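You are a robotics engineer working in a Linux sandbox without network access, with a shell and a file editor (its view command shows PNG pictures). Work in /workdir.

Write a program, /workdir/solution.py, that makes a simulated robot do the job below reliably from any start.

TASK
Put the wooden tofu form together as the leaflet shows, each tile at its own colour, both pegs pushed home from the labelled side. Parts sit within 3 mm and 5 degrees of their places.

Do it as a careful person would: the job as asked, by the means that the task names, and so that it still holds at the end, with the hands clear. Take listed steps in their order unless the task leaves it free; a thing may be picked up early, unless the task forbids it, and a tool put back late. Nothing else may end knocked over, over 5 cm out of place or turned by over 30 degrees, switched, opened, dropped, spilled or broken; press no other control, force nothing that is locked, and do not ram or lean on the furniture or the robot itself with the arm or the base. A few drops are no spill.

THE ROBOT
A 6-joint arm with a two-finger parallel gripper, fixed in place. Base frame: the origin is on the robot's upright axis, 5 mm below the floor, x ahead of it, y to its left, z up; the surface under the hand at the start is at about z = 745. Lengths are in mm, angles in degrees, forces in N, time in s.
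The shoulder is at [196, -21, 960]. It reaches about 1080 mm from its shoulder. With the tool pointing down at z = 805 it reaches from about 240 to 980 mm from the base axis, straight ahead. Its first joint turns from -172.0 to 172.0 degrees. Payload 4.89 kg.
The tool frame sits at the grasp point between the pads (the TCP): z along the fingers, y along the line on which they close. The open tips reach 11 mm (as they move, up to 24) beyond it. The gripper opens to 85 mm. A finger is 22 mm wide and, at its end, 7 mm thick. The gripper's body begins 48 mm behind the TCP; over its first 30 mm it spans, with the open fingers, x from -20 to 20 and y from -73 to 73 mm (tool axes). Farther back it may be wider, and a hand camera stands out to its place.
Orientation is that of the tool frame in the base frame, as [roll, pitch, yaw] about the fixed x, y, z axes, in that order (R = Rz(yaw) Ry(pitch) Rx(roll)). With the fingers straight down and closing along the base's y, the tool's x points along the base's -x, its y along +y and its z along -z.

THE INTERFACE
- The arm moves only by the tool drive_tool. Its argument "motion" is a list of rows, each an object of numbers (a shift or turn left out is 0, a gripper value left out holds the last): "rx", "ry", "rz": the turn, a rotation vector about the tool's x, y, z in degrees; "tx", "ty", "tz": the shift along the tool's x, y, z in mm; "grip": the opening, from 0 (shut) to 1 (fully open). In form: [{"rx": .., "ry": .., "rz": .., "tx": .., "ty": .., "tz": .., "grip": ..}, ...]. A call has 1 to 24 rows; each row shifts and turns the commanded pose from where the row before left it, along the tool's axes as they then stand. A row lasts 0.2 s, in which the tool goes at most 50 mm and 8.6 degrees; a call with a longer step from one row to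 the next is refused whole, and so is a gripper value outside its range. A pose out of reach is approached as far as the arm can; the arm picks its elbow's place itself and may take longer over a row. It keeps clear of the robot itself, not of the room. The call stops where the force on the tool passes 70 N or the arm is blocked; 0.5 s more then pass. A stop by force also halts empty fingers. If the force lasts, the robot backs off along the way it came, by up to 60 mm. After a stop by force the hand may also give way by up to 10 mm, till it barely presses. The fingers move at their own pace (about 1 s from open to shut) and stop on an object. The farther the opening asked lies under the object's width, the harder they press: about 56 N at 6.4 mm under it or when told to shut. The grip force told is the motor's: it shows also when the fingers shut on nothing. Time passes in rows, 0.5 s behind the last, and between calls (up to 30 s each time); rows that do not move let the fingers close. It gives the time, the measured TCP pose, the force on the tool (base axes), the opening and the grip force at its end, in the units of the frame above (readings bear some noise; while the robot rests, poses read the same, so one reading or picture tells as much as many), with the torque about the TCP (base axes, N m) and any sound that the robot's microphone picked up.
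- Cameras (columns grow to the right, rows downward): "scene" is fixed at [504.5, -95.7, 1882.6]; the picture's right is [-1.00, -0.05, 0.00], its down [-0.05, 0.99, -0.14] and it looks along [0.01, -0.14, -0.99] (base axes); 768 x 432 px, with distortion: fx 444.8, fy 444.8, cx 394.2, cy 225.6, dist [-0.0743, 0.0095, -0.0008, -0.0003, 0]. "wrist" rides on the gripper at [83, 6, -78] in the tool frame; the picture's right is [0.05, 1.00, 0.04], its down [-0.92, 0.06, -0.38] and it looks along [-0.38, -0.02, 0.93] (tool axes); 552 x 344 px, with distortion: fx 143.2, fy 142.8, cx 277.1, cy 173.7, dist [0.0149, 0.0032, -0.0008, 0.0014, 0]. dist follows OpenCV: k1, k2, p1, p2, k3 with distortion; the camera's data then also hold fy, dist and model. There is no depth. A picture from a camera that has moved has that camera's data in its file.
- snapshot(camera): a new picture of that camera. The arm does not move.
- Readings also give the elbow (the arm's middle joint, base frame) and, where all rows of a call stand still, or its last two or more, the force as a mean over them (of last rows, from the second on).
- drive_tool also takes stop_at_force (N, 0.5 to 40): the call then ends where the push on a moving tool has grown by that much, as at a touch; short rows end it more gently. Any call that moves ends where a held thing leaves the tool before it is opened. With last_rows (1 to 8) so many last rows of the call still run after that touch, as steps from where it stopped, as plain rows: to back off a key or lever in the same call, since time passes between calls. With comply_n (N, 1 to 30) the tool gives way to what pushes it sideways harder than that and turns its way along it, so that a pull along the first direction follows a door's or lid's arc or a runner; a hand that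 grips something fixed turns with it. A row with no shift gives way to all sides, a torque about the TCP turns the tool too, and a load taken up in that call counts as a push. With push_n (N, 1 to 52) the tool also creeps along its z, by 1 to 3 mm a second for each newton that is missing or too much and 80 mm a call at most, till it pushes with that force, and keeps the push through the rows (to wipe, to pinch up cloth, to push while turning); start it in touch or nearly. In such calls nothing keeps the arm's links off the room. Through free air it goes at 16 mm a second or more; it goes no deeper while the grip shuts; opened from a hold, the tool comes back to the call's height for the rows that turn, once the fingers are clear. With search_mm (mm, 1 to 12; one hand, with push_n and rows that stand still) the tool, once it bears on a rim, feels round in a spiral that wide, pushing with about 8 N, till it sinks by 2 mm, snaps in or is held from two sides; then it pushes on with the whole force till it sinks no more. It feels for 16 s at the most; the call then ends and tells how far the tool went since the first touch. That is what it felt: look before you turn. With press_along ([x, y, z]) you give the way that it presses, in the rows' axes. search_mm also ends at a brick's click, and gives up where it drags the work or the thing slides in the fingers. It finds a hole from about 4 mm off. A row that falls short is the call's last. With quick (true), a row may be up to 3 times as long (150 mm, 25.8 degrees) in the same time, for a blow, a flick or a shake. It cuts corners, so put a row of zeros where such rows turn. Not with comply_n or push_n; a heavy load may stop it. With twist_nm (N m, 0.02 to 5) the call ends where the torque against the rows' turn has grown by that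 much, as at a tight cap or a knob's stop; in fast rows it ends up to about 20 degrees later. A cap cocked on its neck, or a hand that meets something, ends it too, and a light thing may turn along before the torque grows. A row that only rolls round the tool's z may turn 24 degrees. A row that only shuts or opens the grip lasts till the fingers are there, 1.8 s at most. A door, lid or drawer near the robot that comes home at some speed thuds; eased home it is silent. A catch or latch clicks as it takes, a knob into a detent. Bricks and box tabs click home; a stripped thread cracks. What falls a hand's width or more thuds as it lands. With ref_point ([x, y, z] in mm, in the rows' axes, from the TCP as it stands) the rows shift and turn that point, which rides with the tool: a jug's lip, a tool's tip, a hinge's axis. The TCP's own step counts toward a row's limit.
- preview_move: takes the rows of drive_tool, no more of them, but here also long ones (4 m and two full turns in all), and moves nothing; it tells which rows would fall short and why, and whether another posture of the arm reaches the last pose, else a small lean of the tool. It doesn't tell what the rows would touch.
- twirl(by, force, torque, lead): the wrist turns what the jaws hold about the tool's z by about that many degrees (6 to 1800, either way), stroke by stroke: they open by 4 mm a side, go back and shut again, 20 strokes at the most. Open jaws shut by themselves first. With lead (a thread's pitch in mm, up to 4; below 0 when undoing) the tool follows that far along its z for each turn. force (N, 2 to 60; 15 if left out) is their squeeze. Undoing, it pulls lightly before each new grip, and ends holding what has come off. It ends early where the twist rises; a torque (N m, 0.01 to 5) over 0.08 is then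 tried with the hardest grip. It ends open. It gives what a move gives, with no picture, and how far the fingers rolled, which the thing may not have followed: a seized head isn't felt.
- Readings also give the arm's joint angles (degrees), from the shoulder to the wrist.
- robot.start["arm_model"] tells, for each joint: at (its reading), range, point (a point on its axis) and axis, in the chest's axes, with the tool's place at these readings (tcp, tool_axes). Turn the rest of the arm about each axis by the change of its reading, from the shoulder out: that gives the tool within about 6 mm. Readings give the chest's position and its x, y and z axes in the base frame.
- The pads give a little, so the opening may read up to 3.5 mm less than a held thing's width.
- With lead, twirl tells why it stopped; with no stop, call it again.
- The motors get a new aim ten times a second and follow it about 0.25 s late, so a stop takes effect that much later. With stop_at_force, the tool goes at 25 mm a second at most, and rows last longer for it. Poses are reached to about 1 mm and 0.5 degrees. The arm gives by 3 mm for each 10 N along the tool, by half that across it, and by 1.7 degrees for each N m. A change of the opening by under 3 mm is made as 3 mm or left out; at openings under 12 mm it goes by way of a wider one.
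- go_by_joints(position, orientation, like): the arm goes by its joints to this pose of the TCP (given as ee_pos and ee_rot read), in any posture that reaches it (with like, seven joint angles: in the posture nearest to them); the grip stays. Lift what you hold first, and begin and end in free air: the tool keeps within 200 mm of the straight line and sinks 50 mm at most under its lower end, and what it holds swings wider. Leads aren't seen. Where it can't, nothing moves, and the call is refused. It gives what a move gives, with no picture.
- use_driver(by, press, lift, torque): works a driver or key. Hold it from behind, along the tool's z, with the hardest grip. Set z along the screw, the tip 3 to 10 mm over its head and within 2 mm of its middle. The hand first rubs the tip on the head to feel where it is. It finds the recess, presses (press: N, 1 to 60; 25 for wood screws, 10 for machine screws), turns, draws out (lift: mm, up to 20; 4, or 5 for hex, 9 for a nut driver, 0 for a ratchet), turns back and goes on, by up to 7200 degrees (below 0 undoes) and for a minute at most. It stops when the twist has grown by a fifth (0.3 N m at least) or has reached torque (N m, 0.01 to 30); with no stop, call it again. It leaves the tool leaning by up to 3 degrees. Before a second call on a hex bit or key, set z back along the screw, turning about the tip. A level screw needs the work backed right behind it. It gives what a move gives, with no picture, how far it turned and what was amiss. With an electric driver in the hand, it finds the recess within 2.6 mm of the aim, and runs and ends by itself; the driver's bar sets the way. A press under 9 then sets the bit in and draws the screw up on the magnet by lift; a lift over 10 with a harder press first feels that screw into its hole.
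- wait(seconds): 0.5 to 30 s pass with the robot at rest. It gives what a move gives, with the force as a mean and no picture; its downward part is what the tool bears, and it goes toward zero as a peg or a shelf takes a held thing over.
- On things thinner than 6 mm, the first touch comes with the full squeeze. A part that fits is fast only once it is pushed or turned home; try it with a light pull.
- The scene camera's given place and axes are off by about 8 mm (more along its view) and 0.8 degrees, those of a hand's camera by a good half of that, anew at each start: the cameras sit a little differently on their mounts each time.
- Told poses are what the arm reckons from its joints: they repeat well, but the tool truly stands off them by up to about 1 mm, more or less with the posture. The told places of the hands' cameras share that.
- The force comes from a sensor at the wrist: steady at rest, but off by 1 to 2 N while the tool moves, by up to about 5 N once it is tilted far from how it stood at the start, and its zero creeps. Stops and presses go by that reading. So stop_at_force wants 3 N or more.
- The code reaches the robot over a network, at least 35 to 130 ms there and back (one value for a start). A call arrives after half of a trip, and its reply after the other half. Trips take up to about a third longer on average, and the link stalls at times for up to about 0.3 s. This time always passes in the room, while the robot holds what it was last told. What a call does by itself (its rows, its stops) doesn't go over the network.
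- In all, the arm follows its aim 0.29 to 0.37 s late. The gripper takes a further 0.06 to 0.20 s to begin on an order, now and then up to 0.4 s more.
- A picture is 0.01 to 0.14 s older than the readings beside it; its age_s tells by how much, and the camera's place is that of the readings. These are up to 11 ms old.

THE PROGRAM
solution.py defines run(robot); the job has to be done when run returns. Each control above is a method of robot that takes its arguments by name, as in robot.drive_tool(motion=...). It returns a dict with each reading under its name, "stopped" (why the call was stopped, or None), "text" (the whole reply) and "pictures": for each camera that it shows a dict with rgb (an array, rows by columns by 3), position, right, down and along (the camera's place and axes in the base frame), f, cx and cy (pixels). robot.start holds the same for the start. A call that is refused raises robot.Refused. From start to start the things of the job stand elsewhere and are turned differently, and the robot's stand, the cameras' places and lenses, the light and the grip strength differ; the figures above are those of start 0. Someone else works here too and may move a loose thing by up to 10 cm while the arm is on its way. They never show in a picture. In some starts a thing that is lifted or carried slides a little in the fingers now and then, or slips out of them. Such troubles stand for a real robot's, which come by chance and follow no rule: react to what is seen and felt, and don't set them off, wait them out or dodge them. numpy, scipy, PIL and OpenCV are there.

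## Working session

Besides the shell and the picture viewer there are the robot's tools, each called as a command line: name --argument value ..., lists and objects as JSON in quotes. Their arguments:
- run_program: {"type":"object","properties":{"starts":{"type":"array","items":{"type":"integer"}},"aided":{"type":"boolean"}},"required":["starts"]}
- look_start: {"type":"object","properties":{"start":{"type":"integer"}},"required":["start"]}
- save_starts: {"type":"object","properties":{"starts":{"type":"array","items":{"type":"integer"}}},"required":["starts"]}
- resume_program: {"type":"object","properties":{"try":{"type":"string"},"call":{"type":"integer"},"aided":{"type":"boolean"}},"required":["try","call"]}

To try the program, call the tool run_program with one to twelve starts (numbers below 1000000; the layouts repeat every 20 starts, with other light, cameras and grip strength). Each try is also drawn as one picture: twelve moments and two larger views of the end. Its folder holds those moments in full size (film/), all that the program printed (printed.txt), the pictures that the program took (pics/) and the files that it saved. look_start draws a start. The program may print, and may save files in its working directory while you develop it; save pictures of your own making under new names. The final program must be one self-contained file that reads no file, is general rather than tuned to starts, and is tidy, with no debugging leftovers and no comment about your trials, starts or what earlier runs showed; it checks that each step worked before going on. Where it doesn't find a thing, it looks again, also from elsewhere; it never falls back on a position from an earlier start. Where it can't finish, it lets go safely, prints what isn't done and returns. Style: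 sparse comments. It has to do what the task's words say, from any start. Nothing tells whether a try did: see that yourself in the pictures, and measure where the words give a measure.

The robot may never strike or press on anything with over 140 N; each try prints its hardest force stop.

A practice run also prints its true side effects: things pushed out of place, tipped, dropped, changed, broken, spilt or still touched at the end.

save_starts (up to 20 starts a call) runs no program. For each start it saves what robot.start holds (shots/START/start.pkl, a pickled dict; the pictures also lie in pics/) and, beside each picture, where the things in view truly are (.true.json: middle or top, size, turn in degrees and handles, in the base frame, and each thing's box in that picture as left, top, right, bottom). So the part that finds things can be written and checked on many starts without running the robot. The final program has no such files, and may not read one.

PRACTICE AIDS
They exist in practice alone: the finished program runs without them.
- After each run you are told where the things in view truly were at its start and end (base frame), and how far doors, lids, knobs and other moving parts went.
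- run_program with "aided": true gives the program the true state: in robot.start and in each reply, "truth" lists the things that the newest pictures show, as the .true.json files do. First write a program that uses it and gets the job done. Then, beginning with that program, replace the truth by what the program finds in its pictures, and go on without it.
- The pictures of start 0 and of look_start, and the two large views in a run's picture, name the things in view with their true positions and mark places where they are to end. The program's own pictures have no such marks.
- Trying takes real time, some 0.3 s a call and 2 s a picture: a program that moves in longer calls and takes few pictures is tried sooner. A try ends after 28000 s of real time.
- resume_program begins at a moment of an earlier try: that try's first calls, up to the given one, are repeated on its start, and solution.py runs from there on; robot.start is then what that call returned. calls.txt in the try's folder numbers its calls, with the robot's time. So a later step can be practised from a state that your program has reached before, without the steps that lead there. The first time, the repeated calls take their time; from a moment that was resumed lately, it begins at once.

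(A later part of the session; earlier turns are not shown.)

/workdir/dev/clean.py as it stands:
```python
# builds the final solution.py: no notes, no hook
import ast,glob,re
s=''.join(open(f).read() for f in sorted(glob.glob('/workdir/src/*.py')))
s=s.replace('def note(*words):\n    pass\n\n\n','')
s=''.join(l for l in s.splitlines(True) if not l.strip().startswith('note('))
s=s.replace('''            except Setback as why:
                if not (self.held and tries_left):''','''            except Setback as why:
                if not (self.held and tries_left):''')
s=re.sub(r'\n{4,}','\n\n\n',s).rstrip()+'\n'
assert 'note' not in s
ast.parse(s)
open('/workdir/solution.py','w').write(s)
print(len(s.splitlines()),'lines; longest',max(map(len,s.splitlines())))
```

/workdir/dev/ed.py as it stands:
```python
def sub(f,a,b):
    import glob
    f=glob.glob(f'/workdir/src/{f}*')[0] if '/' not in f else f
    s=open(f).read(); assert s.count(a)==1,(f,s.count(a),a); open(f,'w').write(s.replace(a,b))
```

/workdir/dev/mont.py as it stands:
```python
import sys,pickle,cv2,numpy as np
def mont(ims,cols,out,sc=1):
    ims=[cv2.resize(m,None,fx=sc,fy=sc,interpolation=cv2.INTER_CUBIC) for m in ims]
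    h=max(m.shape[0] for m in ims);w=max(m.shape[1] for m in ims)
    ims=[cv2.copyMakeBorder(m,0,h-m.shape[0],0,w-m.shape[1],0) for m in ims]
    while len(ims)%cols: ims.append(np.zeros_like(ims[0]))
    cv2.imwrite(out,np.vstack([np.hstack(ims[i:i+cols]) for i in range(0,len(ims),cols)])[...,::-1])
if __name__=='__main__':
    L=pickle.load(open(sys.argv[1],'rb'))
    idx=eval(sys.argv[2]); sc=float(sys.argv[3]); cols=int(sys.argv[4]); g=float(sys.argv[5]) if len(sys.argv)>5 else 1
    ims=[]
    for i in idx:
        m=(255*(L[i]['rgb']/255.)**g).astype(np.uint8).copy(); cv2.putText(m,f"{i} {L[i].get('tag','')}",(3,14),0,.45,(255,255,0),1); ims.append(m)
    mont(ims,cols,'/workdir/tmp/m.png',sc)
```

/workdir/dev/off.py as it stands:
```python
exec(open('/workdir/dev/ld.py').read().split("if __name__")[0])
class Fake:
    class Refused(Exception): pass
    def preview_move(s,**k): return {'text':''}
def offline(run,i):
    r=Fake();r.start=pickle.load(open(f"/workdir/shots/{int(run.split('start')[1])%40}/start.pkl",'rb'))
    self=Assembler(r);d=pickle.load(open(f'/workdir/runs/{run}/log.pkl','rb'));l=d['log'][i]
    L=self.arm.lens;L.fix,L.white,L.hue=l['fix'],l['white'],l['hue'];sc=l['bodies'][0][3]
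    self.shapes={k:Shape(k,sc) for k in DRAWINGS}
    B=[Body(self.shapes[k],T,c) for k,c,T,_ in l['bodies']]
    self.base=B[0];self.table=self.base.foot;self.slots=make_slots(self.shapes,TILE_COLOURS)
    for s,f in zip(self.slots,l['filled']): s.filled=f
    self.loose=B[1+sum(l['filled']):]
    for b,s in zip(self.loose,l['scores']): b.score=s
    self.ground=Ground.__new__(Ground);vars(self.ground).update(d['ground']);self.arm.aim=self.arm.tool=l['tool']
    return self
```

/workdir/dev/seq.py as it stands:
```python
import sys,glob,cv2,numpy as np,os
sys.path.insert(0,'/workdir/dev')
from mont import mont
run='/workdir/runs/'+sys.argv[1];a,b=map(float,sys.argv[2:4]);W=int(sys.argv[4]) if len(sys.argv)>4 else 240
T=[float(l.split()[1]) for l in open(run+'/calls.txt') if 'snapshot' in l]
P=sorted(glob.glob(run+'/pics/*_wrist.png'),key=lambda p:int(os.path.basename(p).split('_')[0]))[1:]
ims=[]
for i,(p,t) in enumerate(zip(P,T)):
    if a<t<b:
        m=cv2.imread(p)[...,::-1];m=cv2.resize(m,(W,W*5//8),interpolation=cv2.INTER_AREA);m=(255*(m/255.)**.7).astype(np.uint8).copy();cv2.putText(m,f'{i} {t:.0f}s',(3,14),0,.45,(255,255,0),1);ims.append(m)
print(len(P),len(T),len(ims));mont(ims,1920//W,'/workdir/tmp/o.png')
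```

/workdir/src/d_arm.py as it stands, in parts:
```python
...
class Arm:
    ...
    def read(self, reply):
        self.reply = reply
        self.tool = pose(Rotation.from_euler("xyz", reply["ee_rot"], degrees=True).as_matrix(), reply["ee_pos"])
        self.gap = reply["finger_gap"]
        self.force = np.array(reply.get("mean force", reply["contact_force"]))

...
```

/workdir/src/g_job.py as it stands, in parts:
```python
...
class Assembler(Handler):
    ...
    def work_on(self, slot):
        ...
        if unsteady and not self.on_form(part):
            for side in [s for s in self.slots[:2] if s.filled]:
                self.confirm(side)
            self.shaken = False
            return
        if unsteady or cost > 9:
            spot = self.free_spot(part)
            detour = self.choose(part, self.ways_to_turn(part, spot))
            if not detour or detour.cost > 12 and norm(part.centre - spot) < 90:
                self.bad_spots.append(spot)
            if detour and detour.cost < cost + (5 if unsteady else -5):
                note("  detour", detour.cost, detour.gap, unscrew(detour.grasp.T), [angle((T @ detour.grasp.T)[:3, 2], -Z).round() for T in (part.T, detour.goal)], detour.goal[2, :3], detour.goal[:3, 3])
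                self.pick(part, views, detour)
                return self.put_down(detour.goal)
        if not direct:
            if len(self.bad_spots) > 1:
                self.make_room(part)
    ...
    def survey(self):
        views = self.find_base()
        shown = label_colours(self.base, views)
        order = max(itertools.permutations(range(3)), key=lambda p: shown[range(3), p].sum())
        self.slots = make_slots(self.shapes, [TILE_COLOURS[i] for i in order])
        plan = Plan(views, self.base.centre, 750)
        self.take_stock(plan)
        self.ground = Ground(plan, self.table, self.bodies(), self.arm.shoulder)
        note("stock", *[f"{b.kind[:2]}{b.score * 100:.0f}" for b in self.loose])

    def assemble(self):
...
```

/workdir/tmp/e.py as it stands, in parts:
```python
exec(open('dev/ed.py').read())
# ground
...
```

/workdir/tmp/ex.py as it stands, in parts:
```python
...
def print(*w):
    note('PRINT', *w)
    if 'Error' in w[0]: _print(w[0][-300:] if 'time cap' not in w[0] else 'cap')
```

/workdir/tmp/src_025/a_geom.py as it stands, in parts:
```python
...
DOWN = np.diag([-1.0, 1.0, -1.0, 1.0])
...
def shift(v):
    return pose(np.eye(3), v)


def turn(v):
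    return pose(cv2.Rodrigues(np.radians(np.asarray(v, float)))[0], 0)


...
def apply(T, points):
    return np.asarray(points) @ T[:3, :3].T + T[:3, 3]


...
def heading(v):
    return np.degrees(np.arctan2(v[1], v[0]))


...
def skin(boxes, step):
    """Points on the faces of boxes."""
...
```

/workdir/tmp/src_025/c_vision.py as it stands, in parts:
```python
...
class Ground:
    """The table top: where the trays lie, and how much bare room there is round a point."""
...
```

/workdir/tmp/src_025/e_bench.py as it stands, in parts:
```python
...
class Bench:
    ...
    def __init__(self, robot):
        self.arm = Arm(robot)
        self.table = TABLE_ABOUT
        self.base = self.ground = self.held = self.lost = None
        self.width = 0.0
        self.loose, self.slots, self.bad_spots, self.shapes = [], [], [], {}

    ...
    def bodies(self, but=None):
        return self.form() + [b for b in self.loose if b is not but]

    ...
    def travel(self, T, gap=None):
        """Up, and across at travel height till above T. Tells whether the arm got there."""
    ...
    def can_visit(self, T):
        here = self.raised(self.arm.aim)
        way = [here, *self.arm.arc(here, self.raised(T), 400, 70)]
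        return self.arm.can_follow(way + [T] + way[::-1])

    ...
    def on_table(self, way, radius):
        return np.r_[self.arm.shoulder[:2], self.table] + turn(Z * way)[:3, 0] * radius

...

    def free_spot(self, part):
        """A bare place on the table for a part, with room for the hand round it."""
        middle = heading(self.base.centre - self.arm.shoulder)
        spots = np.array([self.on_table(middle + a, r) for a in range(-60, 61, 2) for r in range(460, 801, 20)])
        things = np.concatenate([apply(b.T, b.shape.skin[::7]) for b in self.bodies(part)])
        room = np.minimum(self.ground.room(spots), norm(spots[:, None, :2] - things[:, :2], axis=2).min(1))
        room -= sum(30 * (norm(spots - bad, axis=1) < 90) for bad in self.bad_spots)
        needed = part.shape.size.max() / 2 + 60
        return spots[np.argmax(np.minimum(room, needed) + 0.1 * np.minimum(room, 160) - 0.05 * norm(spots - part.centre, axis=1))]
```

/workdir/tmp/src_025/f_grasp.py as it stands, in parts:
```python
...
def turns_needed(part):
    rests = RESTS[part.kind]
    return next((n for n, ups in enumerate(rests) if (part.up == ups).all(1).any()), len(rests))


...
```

View /workdir/runs/027_start207/film.png

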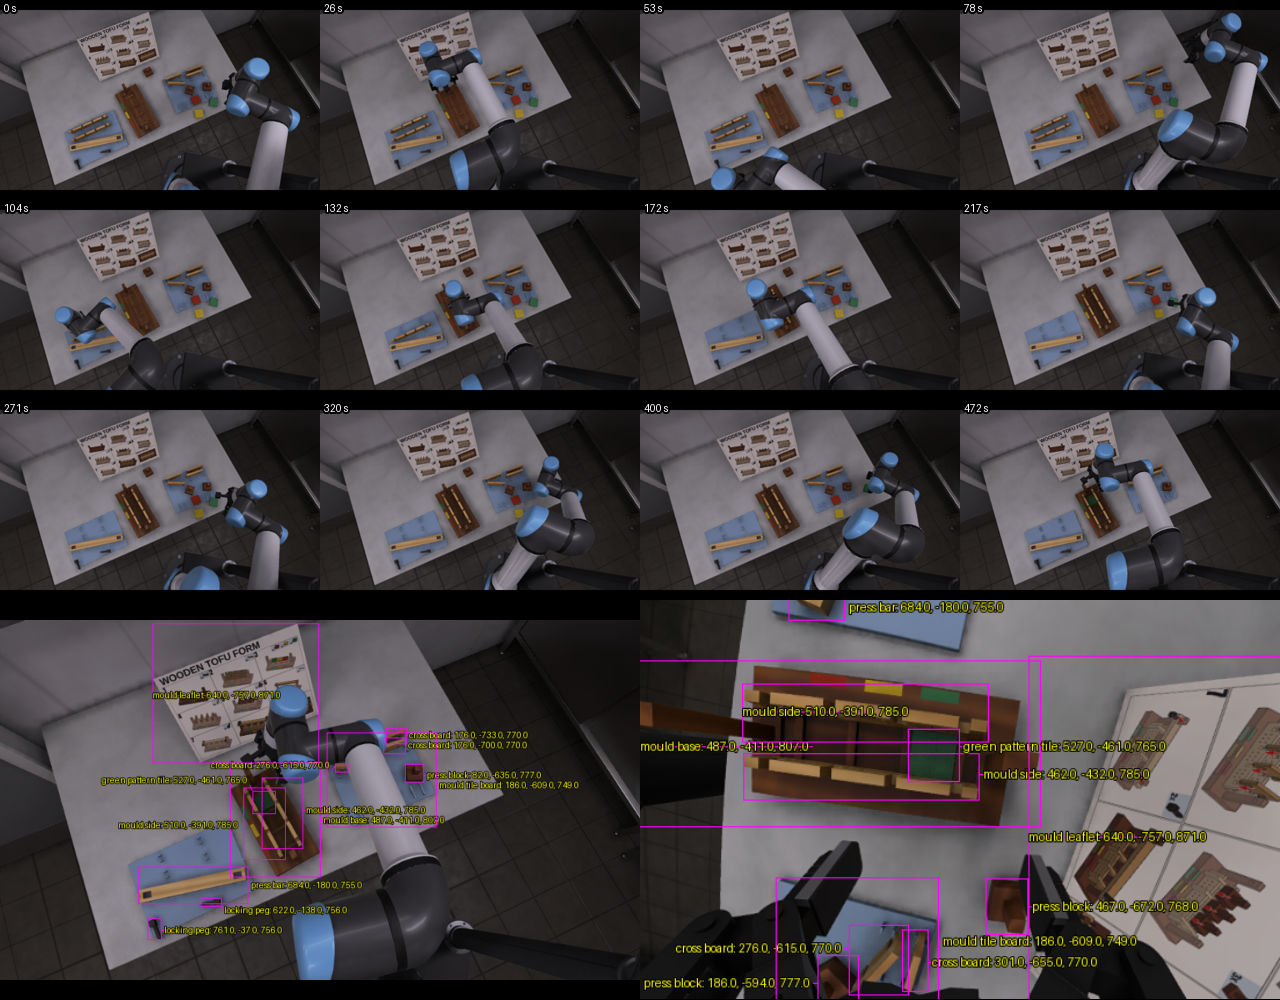

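```bash
cd /workdir && python3 - <<'E'
exec(open('dev/ed.py').read())
sub('e','''        self.base = self.ground = self.held = self.lost = None
''','''        self.base = self.ground = self.sector = self.held = self.lost = None
''')
sub('e','''    def free_spot(self, part):
        """A bare place on the table for a part, with room for the hand round it."""
        middle = heading(self.base.centre - self.arm.shoulder)
        spots = np.array([self.on_table(middle + a, r) for a in range(-60, 61, 2) for r in range(460, 801, 20)])
''','''    def free_sector(self):
        """The headings on either side of the base between which the robot's own body leaves the arm room."""
        def hand(way):
            return shift(self.on_table(way, 600) + Z * 25) @ turn(Z * way) @ DOWN

        middle = heading(self.base.centre - self.arm.shoulder)
        self.travel(hand(middle))
        sides = middle + np.outer((-1, 1), np.arange(24, 77, 4))
        return [next((way for way in ways if not self.can_visit(hand(way))), ways[-1]) for ways in sides]

    def free_spot(self, part):
        """A bare place on the table for a part, with room for the hand round it."""
        middle = heading(self.base.centre - self.arm.shoulder)
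        ways, radii = (a.ravel() for a in np.meshgrid(middle + np.arange(-60, 61, 2), np.arange(460, 801, 20)))
        spots = np.array([self.on_table(way, r) for way, r in zip(ways, radii)])
''')
sub('e','''        room -= sum(30 * (norm(spots - bad, axis=1) < 90) for bad in self.bad_spots)
''','''        room -= sum(30 * (norm(spots - bad, axis=1) < 90) for bad in self.bad_spots)
        room = np.minimum(room, 40 + 5 * np.minimum(ways - self.sector[0], self.sector[1] - ways))
''')
sub('g','''        self.ground = Ground(plan, self.table, self.bodies(), self.arm.shoulder)
''','''        self.ground = Ground(plan, self.table, self.bodies(), self.arm.shoulder)
        self.sector = self.free_sector()
''')
E
python3 - <<'E'
exec(open('/workdir/dev/off.py').read())
for s in range(100,120):
    run=os.path.basename(glob.glob(f'/workdir/runs/02[45]_start{s}')[0])
    j=offline(run,26);row=f'{s} base {heading(j.base.centre-j.arm.shoulder):4.0f} '
    for kind,col in (('tile','green'),('cross',None),('side',None)):
        p=[b for b in j.loose if b.kind==kind and (not col or b.colour==col)][0]
        things=np.concatenate([apply(b.T,b.shape.skin[::7]) for b in j.bodies(p)]);row+=' | '+kind
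        for sec in ((-170,170),(-95,75)):
            j.sector=sec;q=j.free_spot(p);d=q-j.arm.shoulder
            row+=f' ({heading(d):4.0f},{norm(d[:2]):.0f},{min(j.ground.room(q[None])[0],norm(things[:,:2]-q[:2],axis=1).min()):3.0f})'
    print(row)
E
```

```text
100 base  -27  | tile ( -81,580, 72) ( -81,580, 72) | cross ( -71,780, 75) ( -71,780, 75) | side ( -13,540, 68) ( -13,540, 68)
101 base  -45  | tile ( -91,660, 70) ( -81,800, 75) | cross ( -27,580, 94) ( -27,580, 94) | side ( -27,580, 94) ( -27,580, 94)
102 base  -25  | tile ( -69,720, 71) ( -69,720, 71) | cross ( -69,720, 71) ( -69,720, 71) | side ( -25,540, 74) ( -25,540, 74)
103 base  -27  | tile ( -75,660, 83) ( -75,660, 83) | cross ( -75,660, 83) ( -75,660, 83) | side ( -23,520, 91) ( -23,520, 91)
104 base  -34  | tile ( -82,680, 84) ( -82,680, 84) | cross ( -40,480,101) ( -40,480,101) | side ( -40,480,101) ( -40,480,101)
105 base  -12  | tile ( -72,540, 80) ( -72,540, 80) | cross ( -46,780,143) ( -46,780,143) | side ( -48,800,153) ( -48,800,153)
106 base   -9  | tile ( -57,700, 74) ( -57,700, 74) | cross ( -57,700, 74) ( -57,700, 74) | side ( -57,700, 74) ( -57,700, 74)
107 base  -44  | tile ( -96,720, 74) ( -92,760, 61) | cross ( -96,720, 74) ( -58,580, 56) | side ( -32,800, 67) ( -32,800, 67)
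108 base  -44  | tile ( -92,760, 87) ( -90,780, 73) | cross ( -92,760, 87) ( -66,760, 73) | side ( -30,500, 85) ( -30,500, 85)
109 base  -29  | tile ( -75,680, 88) ( -75,680, 88) | cross ( -75,680, 88) ( -75,680, 88) | side ( -31,520, 83) ( -31,520, 83)
110 base  -28  | tile ( -78,620, 66) ( -78,620, 66) | cross ( -26,520, 71) ( -26,520, 71) | side ( -22,540, 72) ( -22,540, 72)
111 base  -38  | tile ( -84,660, 78) ( -84,660, 78) | cross ( -82,700, 78) ( -82,700, 78) | side ( -20,540, 55) ( -20,540, 55)
112 base  -25  | tile ( -83,540, 79) ( -83,540, 79) | cross ( -69,800, 84) ( -69,800, 84) | side ( -15,800, 62) ( -15,800, 62)
113 base  -31  | tile ( -81,620, 70) ( -81,620, 70) | cross ( -73,780, 70) ( -73,780, 70) | side ( -21,800, 47) ( -21,800, 47)
114 base  -29  | tile ( -77,740, 88) ( -77,740, 88) | cross ( -63,800,109) ( -63,800,109) | side ( -63,800,109) ( -63,800,109)
115 base  -16  | tile ( -58,800,150) ( -58,800,150) | cross ( -46,740,116) ( -46,740,116) | side ( -54,800,156) ( -54,800,156)
116 base  -23  | tile ( -65,800, 90) ( -65,800, 90) | cross ( -65,800, 90) ( -65,800, 90) | side ( -27,500, 74) ( -27,500, 74)
117 base  -34  | tile ( -92,560, 82) ( -78,800, 90) | cross ( -64,800, 92) ( -64,800, 92) | side ( -64,800, 92) ( -64,800, 92)Traceback (most recent call last):
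  File "<stdin>", line 4, in <module>
  File "<string>", line 8, in offline
IndexError: list index out of range
```

```bash
cd /workdir && python3 - <<'E'
exec(open('dev/ed.py').read())
sub('g','''            if not detour or detour.cost > 12 and norm(part.centre - spot) < 90:''','''            if not detour or norm(part.centre - spot) < 90 and (detour.cost > 12 or not turns_needed(part)):''')
E
python3 dev/clean.py; python3 -c "import solution"; rm -rf __pycache__
```

```text
1908 lines; longest 130
```

run_program --starts '[210,211,212,213,214,215,216,217,218,219,227,228]' --aided false

```text
start 210: the program ran to its end; ended at 1216 s after 805 calls; force stops 0; side effects: mould left on the floor; mould peg0 on the floor; mould peg1 on the floor; mould right was pushed out of place; mould left was pushed out of place; picture: runs/029_start210/film.png
truly, at the start (base frame, mm): mould base middle [666.0, -329.0, 815.0], turned -134.0 degrees; mould side middle [931.0, -127.0, 780.0], turned 46.0 degrees; mould side middle [892.0, -63.0, 780.0], turned 44.0 degrees; green pattern tile middle [241.0, -486.0, 752.0], turned 6.0 degrees; press block middle [705.0, -476.0, 776.0], turned 98.0 degrees; yellow pattern tile middle [436.0, -295.0, 752.0], turned -82.0 degrees; press block middle [414.0, -524.0, 785.0], turned -168.0 degrees; red pattern tile middle [309.0, -416.0, 752.0], turned 60.0 degrees; press block middle [345.0, -616.0, 785.0], turned -32.0 degrees; cross board middle [546.0, -544.0, 777.0], turned 50.0 degrees; cross board middle [509.0, -514.0, 777.0], turned 50.0 degrees; cross board middle [425.0, -658.0, 777.0], turned 49.0 degrees; cross board middle [414.0, -629.0, 777.0], turned -129.0 degrees; press bar middle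 [840.0, -30.0, 762.0], turned 46.0 degrees; locking peg middle [767.0, 75.0, 755.0], turned 19.0 degrees; locking peg middle [683.0, -9.0, 755.0], turned -88.0 degrees
truly, at the end (base frame, mm): mould base middle [562.0, -213.0, 815.0], turned -106.0 degrees; mould side middle [531.0, -204.0, 793.0], turned 74.0 degrees; mould side middle [593.0, -223.0, 793.0], turned 74.0 degrees; press block middle [579.0, -152.0, 810.0], turned 74.0 degrees; press block middle [562.0, -214.0, 810.0], turned 163.0 degrees; press block middle [544.0, -276.0, 810.0], turned 74.0 degrees; cross board middle [553.0, -244.0, 796.0], turned -17.0 degrees; cross board middle [571.0, -183.0, 796.0], turned -16.0 degrees; cross board middle [535.0, -306.0, 796.0], turned -17.0 degrees; cross board middle [589.0, -121.0, 796.0], turned 164.0 degrees; press bar middle [562.0, -214.0, 850.0], turned 73.0 degrees; locking peg middle [228.0, -57.0, 13.0], turned 153.0 degrees; locking peg middle [155.0, 299.0, 11.0], turned -10.0 degrees
press block: it slipped out of the fingers
press bar: the base was not found again
press bar: the hand met something on its way down
press bar: the hand met something on its way down
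press bar: the hand met something on its way down
press bar: the hand met something on its way down
press bar: the hand met something on its way down
press bar: the hand met something on its way down
press bar: the hand met something on its way down
press bar: the hand met something on its way down
press bar: the hand met something on its way down
press bar: the hand met something on its way down
press bar: the arm doesn't reach there
press bar: the hand met something on its way down
press bar: the hand met something on its way down
press bar: the hand met something on its way down
press bar: the hand met something on its way down
press bar: the hand met something on its way down
press bar: the hand met something on its way down
press bar: the hand met something on its way down
press bar: the hand met something on its way down
Not in place: press bar, locking peg, locking peg

start 211: the program did not end by itself; ended at 116 s after 90 calls; force stops 0; side effects: mould side1 is still touched; picture: runs/029_start211/film.png
truly, at the start (base frame, mm): mould base middle [576.0, -410.0, 794.0], turned -51.0 degrees; mould side middle [857.0, -224.0, 763.0], turned 41.0 degrees; mould side middle [825.0, -187.0, 763.0], turned 41.0 degrees; green pattern tile middle [192.0, -570.0, 750.0], turned -50.0 degrees; press block middle [756.0, -389.0, 759.0], turned -157.0 degrees; yellow pattern tile middle [342.0, -418.0, 748.0], turned -64.0 degrees; press block middle [356.0, -523.0, 767.0], turned -78.0 degrees; red pattern tile middle [248.0, -487.0, 748.0], turned 121.0 degrees; press block middle [245.0, -593.0, 767.0], turned 68.0 degrees; cross board middle [436.0, -600.0, 760.0], turned 36.0 degrees; cross board middle [413.0, -547.0, 760.0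], turned 48.0 degrees; cross board middle [310.0, -684.0, 760.0], turned 47.0 degrees; cross board middle [293.0, -618.0, 760.0], turned 47.0 degrees; press bar middle [801.0, -143.0, 747.0], turned 44.0 degrees; locking peg middle [854.0, 68.0, 740.0], turned -107.0 degrees; locking peg middle [686.0, -47.0, 740.0], turned -122.0 degrees
truly, at the end (base frame, mm): mould base middle [576.0, -410.0, 794.0], turned -51.0 degrees; mould side middle [857.0, -224.0, 763.0], turned 41.0 degrees; mould side middle [825.0, -188.0, 763.0], turned 41.0 degrees; green pattern tile middle [192.0, -570.0, 750.0], turned -50.0 degrees; press block middle [756.0, -389.0, 759.0], turned -157.0 degrees; yellow pattern tile middle [342.0, -418.0, 748.0], turned -64.0 degrees; press block middle [356.0, -523.0, 767.0], turned -78.0 degrees; red pattern tile middle [248.0, -487.0, 748.0], turned 121.0 degrees; press block middle [245.0, -593.0, 767.0], turned 68.0 degrees; cross board middle [436.0, -600.0, 760.0], turned 36.0 degrees; cross board middle [413.0, -547.0, 760.0], turned 48.0 degrees; cross board middle [310.0, -684.0, 760.0], turned 47.0 degrees; cross board middle [293.0, -618.0, 760.0], turned 47.0 degrees; press bar middle [801.0, -143.0, 747.0], turned 44.0 degrees; locking peg middle [854.0, 68.0, 740.0], turned -107.0 degrees; locking peg middle [686.0, -47.0, 740.0], turned -122.0 degrees

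start 212: the program ran to its end; ended at 1256 s after 782 calls; force stops 0; side effects: none; picture: runs/029_start212/film.png
truly, at the start (base frame, mm): mould base middle [652.0, -271.0, 796.0], turned 134.0 degrees; mould side middle [949.0, -16.0, 764.0], turned 58.0 degrees; mould side middle [907.0, 11.0, 764.0], turned 58.0 degrees; green pattern tile middle [221.0, -459.0, 747.0], turned -130.0 degrees; press block middle [590.0, -508.0, 760.0], turned -22.0 degrees; yellow pattern tile middle [389.0, -269.0, 737.0], turned 13.0 degrees; press block middle [367.0, -459.0, 768.0], turned -134.0 degrees; red pattern tile middle [285.0, -354.0, 737.0], turned 129.0 degrees; press block middle [306.0, -521.0, 768.0], turned -169.0 degrees; cross board middle [498.0, -491.0, 761.0], turned 39.0 degrees; cross board middle [451.0, -454.0, 761.0], turned 45.0 degrees; cross board middle [390.0, -579.0, 761.0], turned 39.0 degrees; cross board middle [361.0, -544.0, 761.0], turned 39.0 degrees; press bar middle [880.0, 66.0, 747.0], turned -120.0 degrees; locking peg middle [870.0, 150.0, 748.0], turned 57.0 degrees; locking peg middle [787.0, 29.0, 748.0], turned -60.0 degrees
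truly, at the end (base frame, mm): mould base middle [649.0, -273.0, 796.0], turned 134.0 degrees; mould side middle [671.0, -253.0, 776.0], turned -46.0 degrees; mould side middle [629.0, -294.0, 776.0], turned -46.0 degrees; press block middle [692.0, -315.0, 791.0], turned 134.0 degrees; press block middle [608.0, -230.0, 791.0], turned 44.0 degrees; press block middle [650.0, -273.0, 791.0], turned 134.0 degrees; cross board middle [713.0, -337.0, 779.0], turned 44.0 degrees; cross board middle [671.0, -295.0, 779.0], turned 44.0 degrees; cross board middle [629.0, -252.0, 779.0], turned 44.0 degrees; cross board middle [587.0, -209.0, 779.0], turned 44.0 degrees; press bar middle [650.0, -274.0, 828.0], turned 134.0 degrees; locking peg middle [559.0, -184.0, 845.0], turned 134.0 degrees; locking peg middle [737.0, -366.0, 846.0], turned 134.0 degrees; mould leaflet middle [822.0, -570.0, 864.0], turned -149.0 degrees; mould bar board middle [878.0, 29.0, 741.0], turned -122.0 degrees
The tofu form is put together.

start 213: the program ran to its end; ended at 1289 s after 814 calls; force stops 0; side effects: none; picture: runs/029_start213/film.png
truly, at the start (base frame, mm): mould base middle [647.0, -357.0, 801.0], turned -57.0 degrees; mould side middle [922.0, -118.0, 767.0], turned 42.0 degrees; mould side middle [875.0, -100.0, 767.0], turned 33.0 degrees; green pattern tile middle [198.0, -520.0, 739.0], turned -32.0 degrees; press block middle [451.0, -459.0, 771.0], turned 171.0 degrees; yellow pattern tile middle [381.0, -366.0, 744.0], turned -10.0 degrees; press block middle [397.0, -569.0, 771.0], turned 54.0 degrees; red pattern tile middle [311.0, -431.0, 748.0], turned 20.0 degrees; press block middle [353.0, -626.0, 771.0], turned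 60.0 degrees; cross board middle [519.0, -546.0, 764.0], turned 61.0 degrees; cross board middle [478.0, -523.0, 764.0], turned 61.0 degrees; cross board middle [435.0, -680.0, 764.0], turned 73.0 degrees; cross board middle [404.0, -666.0, 764.0], turned 67.0 degrees; press bar middle [840.0, -43.0, 749.0], turned 34.0 degrees; locking peg middle [845.0, 55.0, 751.0], turned -30.0 degrees; locking peg middle [721.0, -59.0, 751.0], turned -116.0 degrees
truly, at the end (base frame, mm): mould base middle [651.0, -354.0, 801.0], turned -57.0 degrees; mould side middle [677.0, -336.0, 780.0], turned -57.0 degrees; mould side middle [624.0, -371.0, 780.0], turned -57.0 degrees; press block middle [617.0, -301.0, 797.0], turned 33.0 degrees; press block middle [684.0, -407.0, 797.0], turned -57.0 degrees; press block middle [651.0, -354.0, 797.0], turned -57.0 degrees; cross board middle [634.0, -327.0, 783.0], turned -147.0 degrees; cross board middle [668.0, -380.0, 783.0], turned -147.0 degrees; cross board middle [702.0, -433.0, 783.0], turned -147.0 degrees; cross board middle [599.0, -275.0, 783.0], turned -147.0 degrees; press bar middle [651.0, -354.0, 835.0], turned -57.0 degrees; locking peg middle [579.0, -240.0, 854.0], turned -57.0 degrees; locking peg middle [725.0, -466.0, 854.0], turned -57.0 degrees; mould bar board middle [862.0, -52.0, 743.0], turned -138.0 degrees; mould leaflet middle [830.0, -619.0, 865.0], turned -131.0 degrees
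cross board: it slipped out of the fingers
press block: it slipped out of the fingers
The tofu form is put together.

start 214: the program ran to its end; ended at 1187 s after 754 calls; force stops 0; side effects: none; picture: runs/029_start214/film.png
truly, at the start (base frame, mm): mould base middle [508.0, -253.0, 815.0], turned -32.0 degrees; mould side middle [724.0, -94.0, 782.0], turned 44.0 degrees; mould side middle [688.0, -57.0, 782.0], turned 44.0 degrees; green pattern tile middle [115.0, -557.0, 767.0], turned 6.0 degrees; press block middle [252.0, -268.0, 778.0], turned 133.0 degrees; yellow pattern tile middle [326.0, -317.0, 755.0], turned 107.0 degrees; press block middle [233.0, -481.0, 786.0], turned 137.0 degrees; red pattern tile middle [180.0, -413.0, 768.0], turned -56.0 degrees; press block middle [199.0, -578.0, 786.0], turned -87.0 degrees; cross board middle [377.0, -461.0, 779.0], turned 66.0 degrees; cross board middle [312.0, -443.0, 779.0], turned 62.0 degrees; cross board middle [315.0, -579.0, 779.0], turned 79.0 degrees; cross board middle [277.0, -559.0, 779.0], turned 64.0 degrees; press bar middle [655.0, -6.0, 765.0], turned 37.0 degrees; locking peg middle [669.0, 132.0, 766.0], turned 3.0 degrees; locking peg middle [563.0, 1.0, 766.0], turned -39.0 degrees
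truly, at the end (base frame, mm): mould base middle [509.0, -252.0, 815.0], turned -32.0 degrees; mould side middle [493.0, -278.0, 795.0], turned 148.0 degrees; mould side middle [525.0, -225.0, 795.0], turned 148.0 degrees; press block middle [509.0, -253.0, 811.0], turned -122.0 degrees; press block middle [561.0, -285.0, 811.0], turned -122.0 degrees; press block middle [456.0, -220.0, 811.0], turned 58.0 degrees; cross board middle [430.0, -203.0, 798.0], turned -122.0 degrees; cross board middle [483.0, -236.0, 798.0], turned -122.0 degrees; cross board middle [535.0, -268.0, 798.0], turned -122.0 degrees; cross board middle [587.0, -300.0, 798.0], turned 58.0 degrees; press bar middle [509.0, -252.0, 849.0], turned 148.0 degrees; locking peg middle [622.0, -319.0, 867.0], turned -32.0 degrees; locking peg middle [398.0, -182.0, 867.0], turned -32.0 degrees; mould tile board middle [258.0, -486.0, 759.0], turned -114.0 degrees; mould leaflet middle [742.0, -506.0, 881.0], turned -123.0 degrees; mould bar board middle [663.0, -31.0, 759.0], turned -136.0 degrees
The tofu form is put together.

start 215: the program ran to its end; ended at 1217 s after 774 calls; force stops 0; side effects: none; picture: runs/029_start215/film.png
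truly, at the start (base frame, mm): mould base middle [594.0, -158.0, 812.0], turned 125.0 degrees; mould side middle [439.0, -452.0, 781.0], turned 48.0 degrees; mould side middle [403.0, -420.0, 781.0], turned 48.0 degrees; green pattern tile middle [149.0, -407.0, 755.0], turned 143.0 degrees; press block middle [175.0, -523.0, 777.0], turned 149.0 degrees; yellow pattern tile middle [383.0, -252.0, 762.0], turned 112.0 degrees; press block middle [760.0, 131.0, 784.0], turned 62.0 degrees; red pattern tile middle [253.0, -306.0, 755.0], turned 136.0 degrees; press block middle [703.0, 28.0, 784.0], turned 133.0 degrees; cross board middle [867.0, 92.0, 778.0], turned 58.0 degrees; cross board middle [831.0, 115.0, 778.0], turned 58.0 degrees; cross board middle [795.0, -22.0, 778.0], turned 58.0 degrees; cross board middle [758.0, 1.0, 778.0], turned 58.0 degrees; press bar middle [369.0, -378.0, 764.0], turned 53.0 degrees; locking peg middle [728.0, 239.0, 766.0], turned -85.0 degrees; locking peg middle [561.0, 80.0, 758.0], turned 33.0 degrees
truly, at the end (base frame, mm): mould base middle [594.0, -157.0, 812.0], turned 124.0 degrees; mould side middle [570.0, -173.0, 792.0], turned -56.0 degrees; mould side middle [618.0, -141.0, 792.0], turned -56.0 degrees; press block middle [627.0, -205.0, 807.0], turned -56.0 degrees; press block middle [561.0, -109.0, 807.0], turned -146.0 degrees; press block middle [594.0, -158.0, 807.0], turned -56.0 degrees; cross board middle [578.0, -133.0, 795.0], turned 34.0 degrees; cross board middle [545.0, -86.0, 795.0], turned 35.0 degrees; cross board middle [611.0, -181.0, 795.0], turned 34.0 degrees; cross board middle [643.0, -229.0, 795.0], turned 34.0 degrees; press bar middle [594.0, -157.0, 843.0], turned -56.0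 degrees; locking peg middle [523.0, -57.0, 860.0], turned 124.0 degrees; locking peg middle [663.0, -260.0, 860.0], turned 124.0 degrees; mould leaflet middle [873.0, -406.0, 882.0], turned -112.0 degrees; mould tile board middle [754.0, 84.0, 759.0], turned -122.0 degrees
The tofu form is put together.

start 216: the program ran to its end; ended at 1222 s after 742 calls; force stops 0; side effects: none; picture: runs/029_start216/film.png
truly, at the start (base frame, mm): mould base middle [666.0, -260.0, 807.0], turned -117.0 degrees; mould side middle [948.0, -48.0, 775.0], turned 54.0 degrees; mould side middle [908.0, -18.0, 775.0], turned 54.0 degrees; green pattern tile middle [254.0, -467.0, 748.0], turned 96.0 degrees; press block middle [300.0, -384.0, 771.0], turned 150.0 degrees; yellow pattern tile middle [409.0, -305.0, 759.0], turned 143.0 degrees; press block middle [442.0, -451.0, 779.0], turned -53.0 degrees; red pattern tile middle [360.0, -422.0, 764.0], turned -122.0 degrees; press block middle [365.0, -503.0, 779.0], turned -35.0 degrees; cross board middle [545.0, -457.0, 772.0], turned 58.0 degrees; cross board middle [508.0, -433.0, 772.0], turned 85.0 degrees; cross board middle [472.0, -574.0, 772.0], turned 58.0 degrees; cross board middle [430.0, -564.0, 772.0], turned 48.0 degrees; press bar middle [851.0, 31.0, 758.0], turned 44.0 degrees; locking peg middle [834.0, 74.0, 759.0], turned -77.0 degrees; locking peg middle [631.0, -110.0, 751.0], turned 173.0 degrees
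truly, at the end (base frame, mm): mould base middle [675.0, -267.0, 807.0], turned -116.0 degrees; mould side middle [648.0, -254.0, 787.0], turned -116.0 degrees; mould side middle [701.0, -280.0, 787.0], turned -116.0 degrees; press block middle [700.0, -214.0, 803.0], turned -116.0 degrees; press block middle [675.0, -267.0, 802.0], turned 64.0 degrees; press block middle [648.0, -320.0, 802.0], turned 64.0 degrees; cross board middle [713.0, -187.0, 790.0], turned -26.0 degrees; cross board middle [687.0, -240.0, 790.0], turned 154.0 degrees; cross board middle [635.0, -346.0, 790.0], turned -26.0 degrees; cross board middle [661.0, -293.0, 790.0], turned 154.0 degrees; press bar middle [674.0, -267.0, 839.0], turned -116.0 degrees; locking peg middle [732.0, -154.0, 856.0], turned -116.0 degrees; locking peg middle [620.0, -381.0, 856.0], turned -116.0 degrees; mould bar board middle [881.0, 2.0, 752.0], turned -126.0 degrees; mould leaflet middle [890.0, -531.0, 875.0], turned -126.0 degrees
The tofu form is put together.

start 217: the program ran to its end; ended at 1226 s after 752 calls; force stops 0; side effects: none; picture: runs/029_start217/film.png
truly, at the start (base frame, mm): mould base middle [544.0, -325.0, 802.0], turned -149.0 degrees; mould side middle [832.0, -116.0, 769.0], turned 44.0 degrees; mould side middle [797.0, -80.0, 769.0], turned 44.0 degrees; green pattern tile middle [84.0, -449.0, 742.0], turned -149.0 degrees; press block middle [443.0, -218.0, 765.0], turned 94.0 degrees; yellow pattern tile middle [284.0, -340.0, 750.0], turned 164.0 degrees; press block middle [291.0, -478.0, 773.0], turned 60.0 degrees; red pattern tile middle [230.0, -434.0, 758.0], turned -146.0 degrees; press block middle [183.0, -538.0, 773.0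], turned -113.0 degrees; cross board middle [387.0, -544.0, 766.0], turned 34.0 degrees; cross board middle [362.0, -506.0, 766.0], turned 34.0 degrees; cross board middle [269.0, -622.0, 766.0], turned 34.0 degrees; cross board middle [244.0, -584.0, 766.0], turned 34.0 degrees; press bar middle [747.0, -31.0, 752.0], turned -130.0 degrees; locking peg middle [758.0, 74.0, 753.0], turned 171.0 degrees; locking peg middle [584.0, -66.0, 751.0], turned 34.0 degrees
truly, at the end (base frame, mm): mould base middle [545.0, -325.0, 802.0], turned -150.0 degrees; mould side middle [560.0, -351.0, 781.0], turned 30.0 degrees; mould side middle [529.0, -299.0, 781.0], turned 30.0 degrees; press block middle [597.0, -294.0, 797.0], turned 31.0 degrees; press block middle [493.0, -356.0, 797.0], turned -60.0 degrees; press block middle [544.0, -325.0, 797.0], turned 120.0 degrees; cross board middle [518.0, -340.0, 784.0], turned -60.0 degrees; cross board middle [623.0, -279.0, 784.0], turned -59.0 degrees; cross board middle [571.0, -310.0, 784.0], turned -60.0 degrees; cross board middle [466.0, -371.0, 784.0], turned -59.0 degrees; press bar middle [545.0, -325.0, 834.0], turned -150.0 degrees; locking peg middle [657.0, -261.0, 852.0], turned -150.0 degrees; locking peg middle [434.0, -392.0, 852.0], turned -150.0 degrees; mould leaflet middle [756.0, -591.0, 869.0], turned -131.0 degrees; mould bar board middle [773.0, -55.0, 746.0], turned -136.0 degrees; mould tile board middle [275.0, -503.0, 746.0], turned -146.0 degrees
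The tofu form is put together.

start 218: the program ran to its end; ended at 1324 s after 802 calls; force stops 0; side effects: none; picture: runs/029_start218/film.png
truly, at the start (base frame, mm): mould base middle [653.0, -23.0, 811.0], turned -26.0 degrees; mould side middle [850.0, 175.0, 777.0], turned 59.0 degrees; mould side middle [803.0, 203.0, 777.0], turned 59.0 degrees; green pattern tile middle [289.0, -382.0, 760.0], turned -137.0 degrees; press block middle [469.0, -74.0, 772.0], turned -145.0 degrees; yellow pattern tile middle [419.0, -199.0, 765.0], turned -28.0 degrees; press block middle [424.0, -305.0, 781.0], turned 131.0 degrees; red pattern tile middle [375.0, -248.0, 763.0], turned 59.0 degrees; press block middle [404.0, -393.0, 781.0], turned 142.0 degrees; cross board middle [572.0, -314.0, 773.0], turned 58.0 degrees; cross board middle [532.0, -305.0, 773.0], turned 65.0 degrees; cross board middle [507.0, -435.0, 773.0], turned 58.0 degrees; cross board middle [450.0, -416.0, 773.0], turned 58.0 degrees; press bar middle [747.0, 275.0, 758.0], turned 68.0 degrees; locking peg middle [673.0, 346.0, 751.0], turned 170.0 degrees; locking peg middle [679.0, 253.0, 759.0], turned -39.0 degrees
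truly, at the end (base frame, mm): mould base middle [655.0, -18.0, 811.0], turned -26.0 degrees; mould side middle [641.0, -48.0, 790.0], turned -26.0 degrees; mould side middle [669.0, 11.0, 790.0], turned -26.0 degrees; press block middle [597.0, 9.0, 807.0], turned 154.0 degrees; press block middle [713.0, -47.0, 807.0], turned 64.0 degrees; press block middle [654.0, -19.0, 807.0], turned 64.0 degrees; cross board middle [684.0, -33.0, 793.0], turned -116.0 degrees; cross board middle [568.0, 24.0, 793.0], turned -116.0 degrees; cross board middle [626.0, -5.0, 793.0], turned -116.0 degrees; cross board middle [742.0, -62.0, 793.0], turned 64.0 degrees; press bar middle [655.0, -18.0, 846.0], turned -26.0 degrees; locking peg middle [531.0, 43.0, 866.0], turned -26.0 degrees; locking peg middle [779.0, -78.0, 865.0], turned -26.0 degrees; mould bar board middle [771.0, 222.0, 752.0], turned -121.0 degrees
press bar: it slipped out of the fingers
The tofu form is put together.

start 219: the program ran to its end; ended at 1425 s after 877 calls; force stops 0; side effects: none; picture: runs/029_start219/film.png
truly, at the start (base frame, mm): mould base middle [500.0, -267.0, 811.0], turned 143.0 degrees; mould side middle [815.0, -160.0, 778.0], turned 37.0 degrees; mould side middle [785.0, -119.0, 778.0], turned 37.0 degrees; green pattern tile middle [62.0, -461.0, 751.0], turned -95.0 degrees; press block middle [329.0, -425.0, 782.0], turned 94.0 degrees; yellow pattern tile middle [238.0, -292.0, 751.0], turned 84.0 degrees; press block middle [244.0, -461.0, 782.0], turned -92.0 degrees; red pattern tile middle [225.0, -387.0, 767.0], turned -15.0 degrees; press block middle [172.0, -507.0, 782.0], turned -107.0 degrees; cross board middle [381.0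, -498.0, 775.0], turned 48.0 degrees; cross board middle [357.0, -472.0, 775.0], turned 35.0 degrees; cross board middle [267.0, -590.0, 775.0], turned 35.0 degrees; cross board middle [232.0, -562.0, 775.0], turned -121.0 degrees; press bar middle [771.0, -15.0, 761.0], turned 56.0 degrees; locking peg middle [737.0, 85.0, 754.0], turned -9.0 degrees; locking peg middle [542.0, -64.0, 754.0], turned -35.0 degrees
truly, at the end (base frame, mm): mould base middle [497.0, -272.0, 811.0], turned 142.0 degrees; mould side middle [479.0, -297.0, 790.0], turned -39.0 degrees; mould side middle [516.0, -248.0, 790.0], turned -38.0 degrees; press block middle [449.0, -234.0, 806.0], turned 141.0 degrees; press block middle [498.0, -273.0, 806.0], turned -39.0 degrees; press block middle [545.0, -311.0, 806.0], turned -128.0 degrees; cross board middle [569.0, -329.0, 793.0], turned 52.0 degrees; cross board middle [426.0, -215.0, 793.0], turned -129.0 degrees; cross board middle [473.0, -254.0, 793.0], turned -128.0 degrees; cross board middle [521.0, -292.0, 793.0], turned 52.0 degrees; press bar middle [498.0, -273.0, 844.0], turned -39.0 degrees; locking peg middle [599.0, -354.0, 862.0], turned 142.0 degrees; locking peg middle [395.0, -193.0, 862.0], turned 142.0 degrees; mould leaflet middle [709.0, -588.0, 877.0], turned -130.0 degrees; mould tile board middle [270.0, -470.0, 755.0], turned -145.0 degrees; mould bar board middle [763.0, -91.0, 755.0], turned -143.0 degrees
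mould side: it slipped out of the fingers
locking peg: it slipped out of the fingers
The tofu form is put together.

start 227: the program did not end by itself; ended at 71 s after 47 calls; force stops 0; side effects: none; picture: runs/029_start227/film.png
truly, at the start (base frame, mm): mould base middle [487.0, -411.0, 807.0], turned 130.0 degrees; mould side middle [751.0, -275.0, 773.0], turned 35.0 degrees; mould side middle [720.0, -231.0, 773.0], turned 35.0 degrees; green pattern tile middle [28.0, -543.0, 749.0], turned -90.0 degrees; press block middle [467.0, -672.0, 768.0], turned -141.0 degrees; yellow pattern tile middle [109.0, -457.0, 744.0], turned 17.0 degrees; press block middle [186.0, -594.0, 777.0], turned 172.0 degrees; red pattern tile middle [140.0, -535.0, 761.0], turned -148.0 degrees; press block middle [82.0, -635.0, 777.0], turned 10.0 degrees; cross board middle [301.0, -655.0, 770.0], turned 32.0 degrees; cross board middle [276.0, -615.0, 770.0], turned -172.0 degrees; cross board middle [176.0, -733.0, 770.0], turned 32.0 degrees; cross board middle [176.0, -700.0, 770.0], turned 30.0 degrees; press bar middle [684.0, -179.0, 755.0], turned -158.0 degrees; locking peg middle [761.0, -37.0, 756.0], turned 37.0 degrees; locking peg middle [622.0, -138.0, 756.0], turned -71.0 degrees
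truly, at the end (base frame, mm): mould base middle [487.0, -411.0, 807.0], turned 130.0 degrees; mould side middle [751.0, -275.0, 773.0], turned 35.0 degrees; mould side middle [720.0, -231.0, 773.0], turned 35.0 degrees; green pattern tile middle [28.0, -543.0, 749.0], turned -90.0 degrees; press block middle [467.0, -672.0, 768.0], turned -141.0 degrees; yellow pattern tile middle [109.0, -457.0, 744.0], turned 17.0 degrees; press block middle [186.0, -594.0, 777.0], turned 172.0 degrees; red pattern tile middle [140.0, -535.0, 761.0], turned -148.0 degrees; press block middle [82.0, -635.0, 777.0], turned 10.0 degrees; cross board middle [301.0, -655.0, 770.0], turned 32.0 degrees; cross board middle [276.0, -615.0, 770.0], turned -172.0 degrees; cross board middle [176.0, -733.0, 770.0], turned 32.0 degrees; cross board middle [176.0, -700.0, 770.0], turned 30.0 degrees; press bar middle [684.0, -179.0, 755.0], turned -158.0 degrees; locking peg middle [761.0, -37.0, 756.0], turned 37.0 degrees; locking peg middle [622.0, -138.0, 756.0], turned -71.0 degrees

start 228: the program ran to its end; ended at 1257 s after 760 calls; force stops 0; side effects: none; picture: runs/029_start228/film.png
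truly, at the start (base frame, mm): mould base middle [505.0, -424.0, 801.0], turned -154.0 degrees; mould side middle [780.0, -274.0, 771.0], turned 30.0 degrees; mould side middle [757.0, -233.0, 771.0], turned 30.0 degrees; green pattern tile middle [10.0, -612.0, 746.0], turned 64.0 degrees; press block middle [383.0, -288.0, 767.0], turned -76.0 degrees; yellow pattern tile middle [230.0, -485.0, 761.0], turned 16.0 degrees; press block middle [181.0, -601.0, 775.0], turned 150.0 degrees; red pattern tile middle [102.0, -460.0, 746.0], turned -164.0 degrees; press block middle [112.0, -643.0, 775.0], turned 42.0 degrees; cross board middle [287.0, -615.0, 768.0], turned 39.0 degrees; cross board middle [274.0, -595.0, 768.0], turned 36.0 degrees; cross board middle [192.0, -706.0, 768.0], turned 36.0 degrees; cross board middle [168.0, -672.0, 768.0], turned 36.0 degrees; press bar middle [736.0, -205.0, 755.0], turned 30.0 degrees; locking peg middle [642.0, -93.0, 749.0], turned -14.0 degrees; locking peg middle [652.0, -163.0, 756.0], turned -31.0 degrees
truly, at the end (base frame, mm): mould base middle [509.0, -431.0, 801.0], turned -154.0 degrees; mould side middle [496.0, -406.0, 782.0], turned 26.0 degrees; mould side middle [521.0, -457.0, 782.0], turned 26.0 degrees; press block middle [560.0, -407.0, 797.0], turned -154.0 degrees; press block middle [458.0, -456.0, 797.0], turned 26.0 degrees; press block middle [508.0, -432.0, 797.0], turned -64.0 degrees; cross board middle [584.0, -394.0, 785.0], turned 116.0 degrees; cross board middle [433.0, -468.0, 785.0], turned -64.0 degrees; cross board middle [483.0, -443.0, 785.0], turned -64.0 degrees; cross board middle [534.0, -419.0, 785.0], turned -64.0 degrees; press bar middle [509.0, -431.0, 831.0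], turned -154.0 degrees; locking peg middle [402.0, -485.0, 848.0], turned -154.0 degrees; locking peg middle [617.0, -380.0, 848.0], turned -154.0 degrees; mould leaflet middle [594.0, -747.0, 873.0], turned -136.0 degrees; mould bar board middle [740.0, -205.0, 750.0], turned -150.0 degrees
press bar: the fingers met something beside it
The tofu form is put together.
```

```bash
cd /workdir; cp solution.py tmp/solution_029.py; for s in 211 227; do ls runs/029_start$s; cat runs/029_start$s/printed.txt; tail -3 runs/029_start$s/calls.txt; done; free -m; nproc; cat /sys/fs/cgroup/memory.max /sys/fs/cgroup/memory.events /sys/fs/cgroup/memory.peak 2>&1; cat /sys/fs/cgroup/memory/memory.{limit_in_bytes,max_usage_in_bytes,oom_control} 2>&1; dmesg 2>&1 | tail -5; python3 dev/seq.py 029_start210 900 1300
```

```text
calls.txt
film
film.png
pics
printed.txt
solution.py
88 110.6 s drive_tool
89 113.6 s drive_tool
90 115.6 s drive_tool
calls.txt
film
film.png
pics
printed.txt
solution.py
45 68.2 s snapshot
46 70.4 s drive_tool
47 70.5 s snapshot
               total        used        free      shared  buff/cache   available
Mem:            3983         344        3653          13         219        3639
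Swap:              0           0           0
2
cat: /sys/fs/cgroup/memory.max: No such file or directory
cat: /sys/fs/cgroup/memory.events: No such file or directory
cat: /sys/fs/cgroup/memory.peak: No such file or directory
9223372036854771712
4021481472
oom_kill_disable 0
under_oom 0
oom_kill 0
bash: line 407: dmesg: command not found
158 158 53
```

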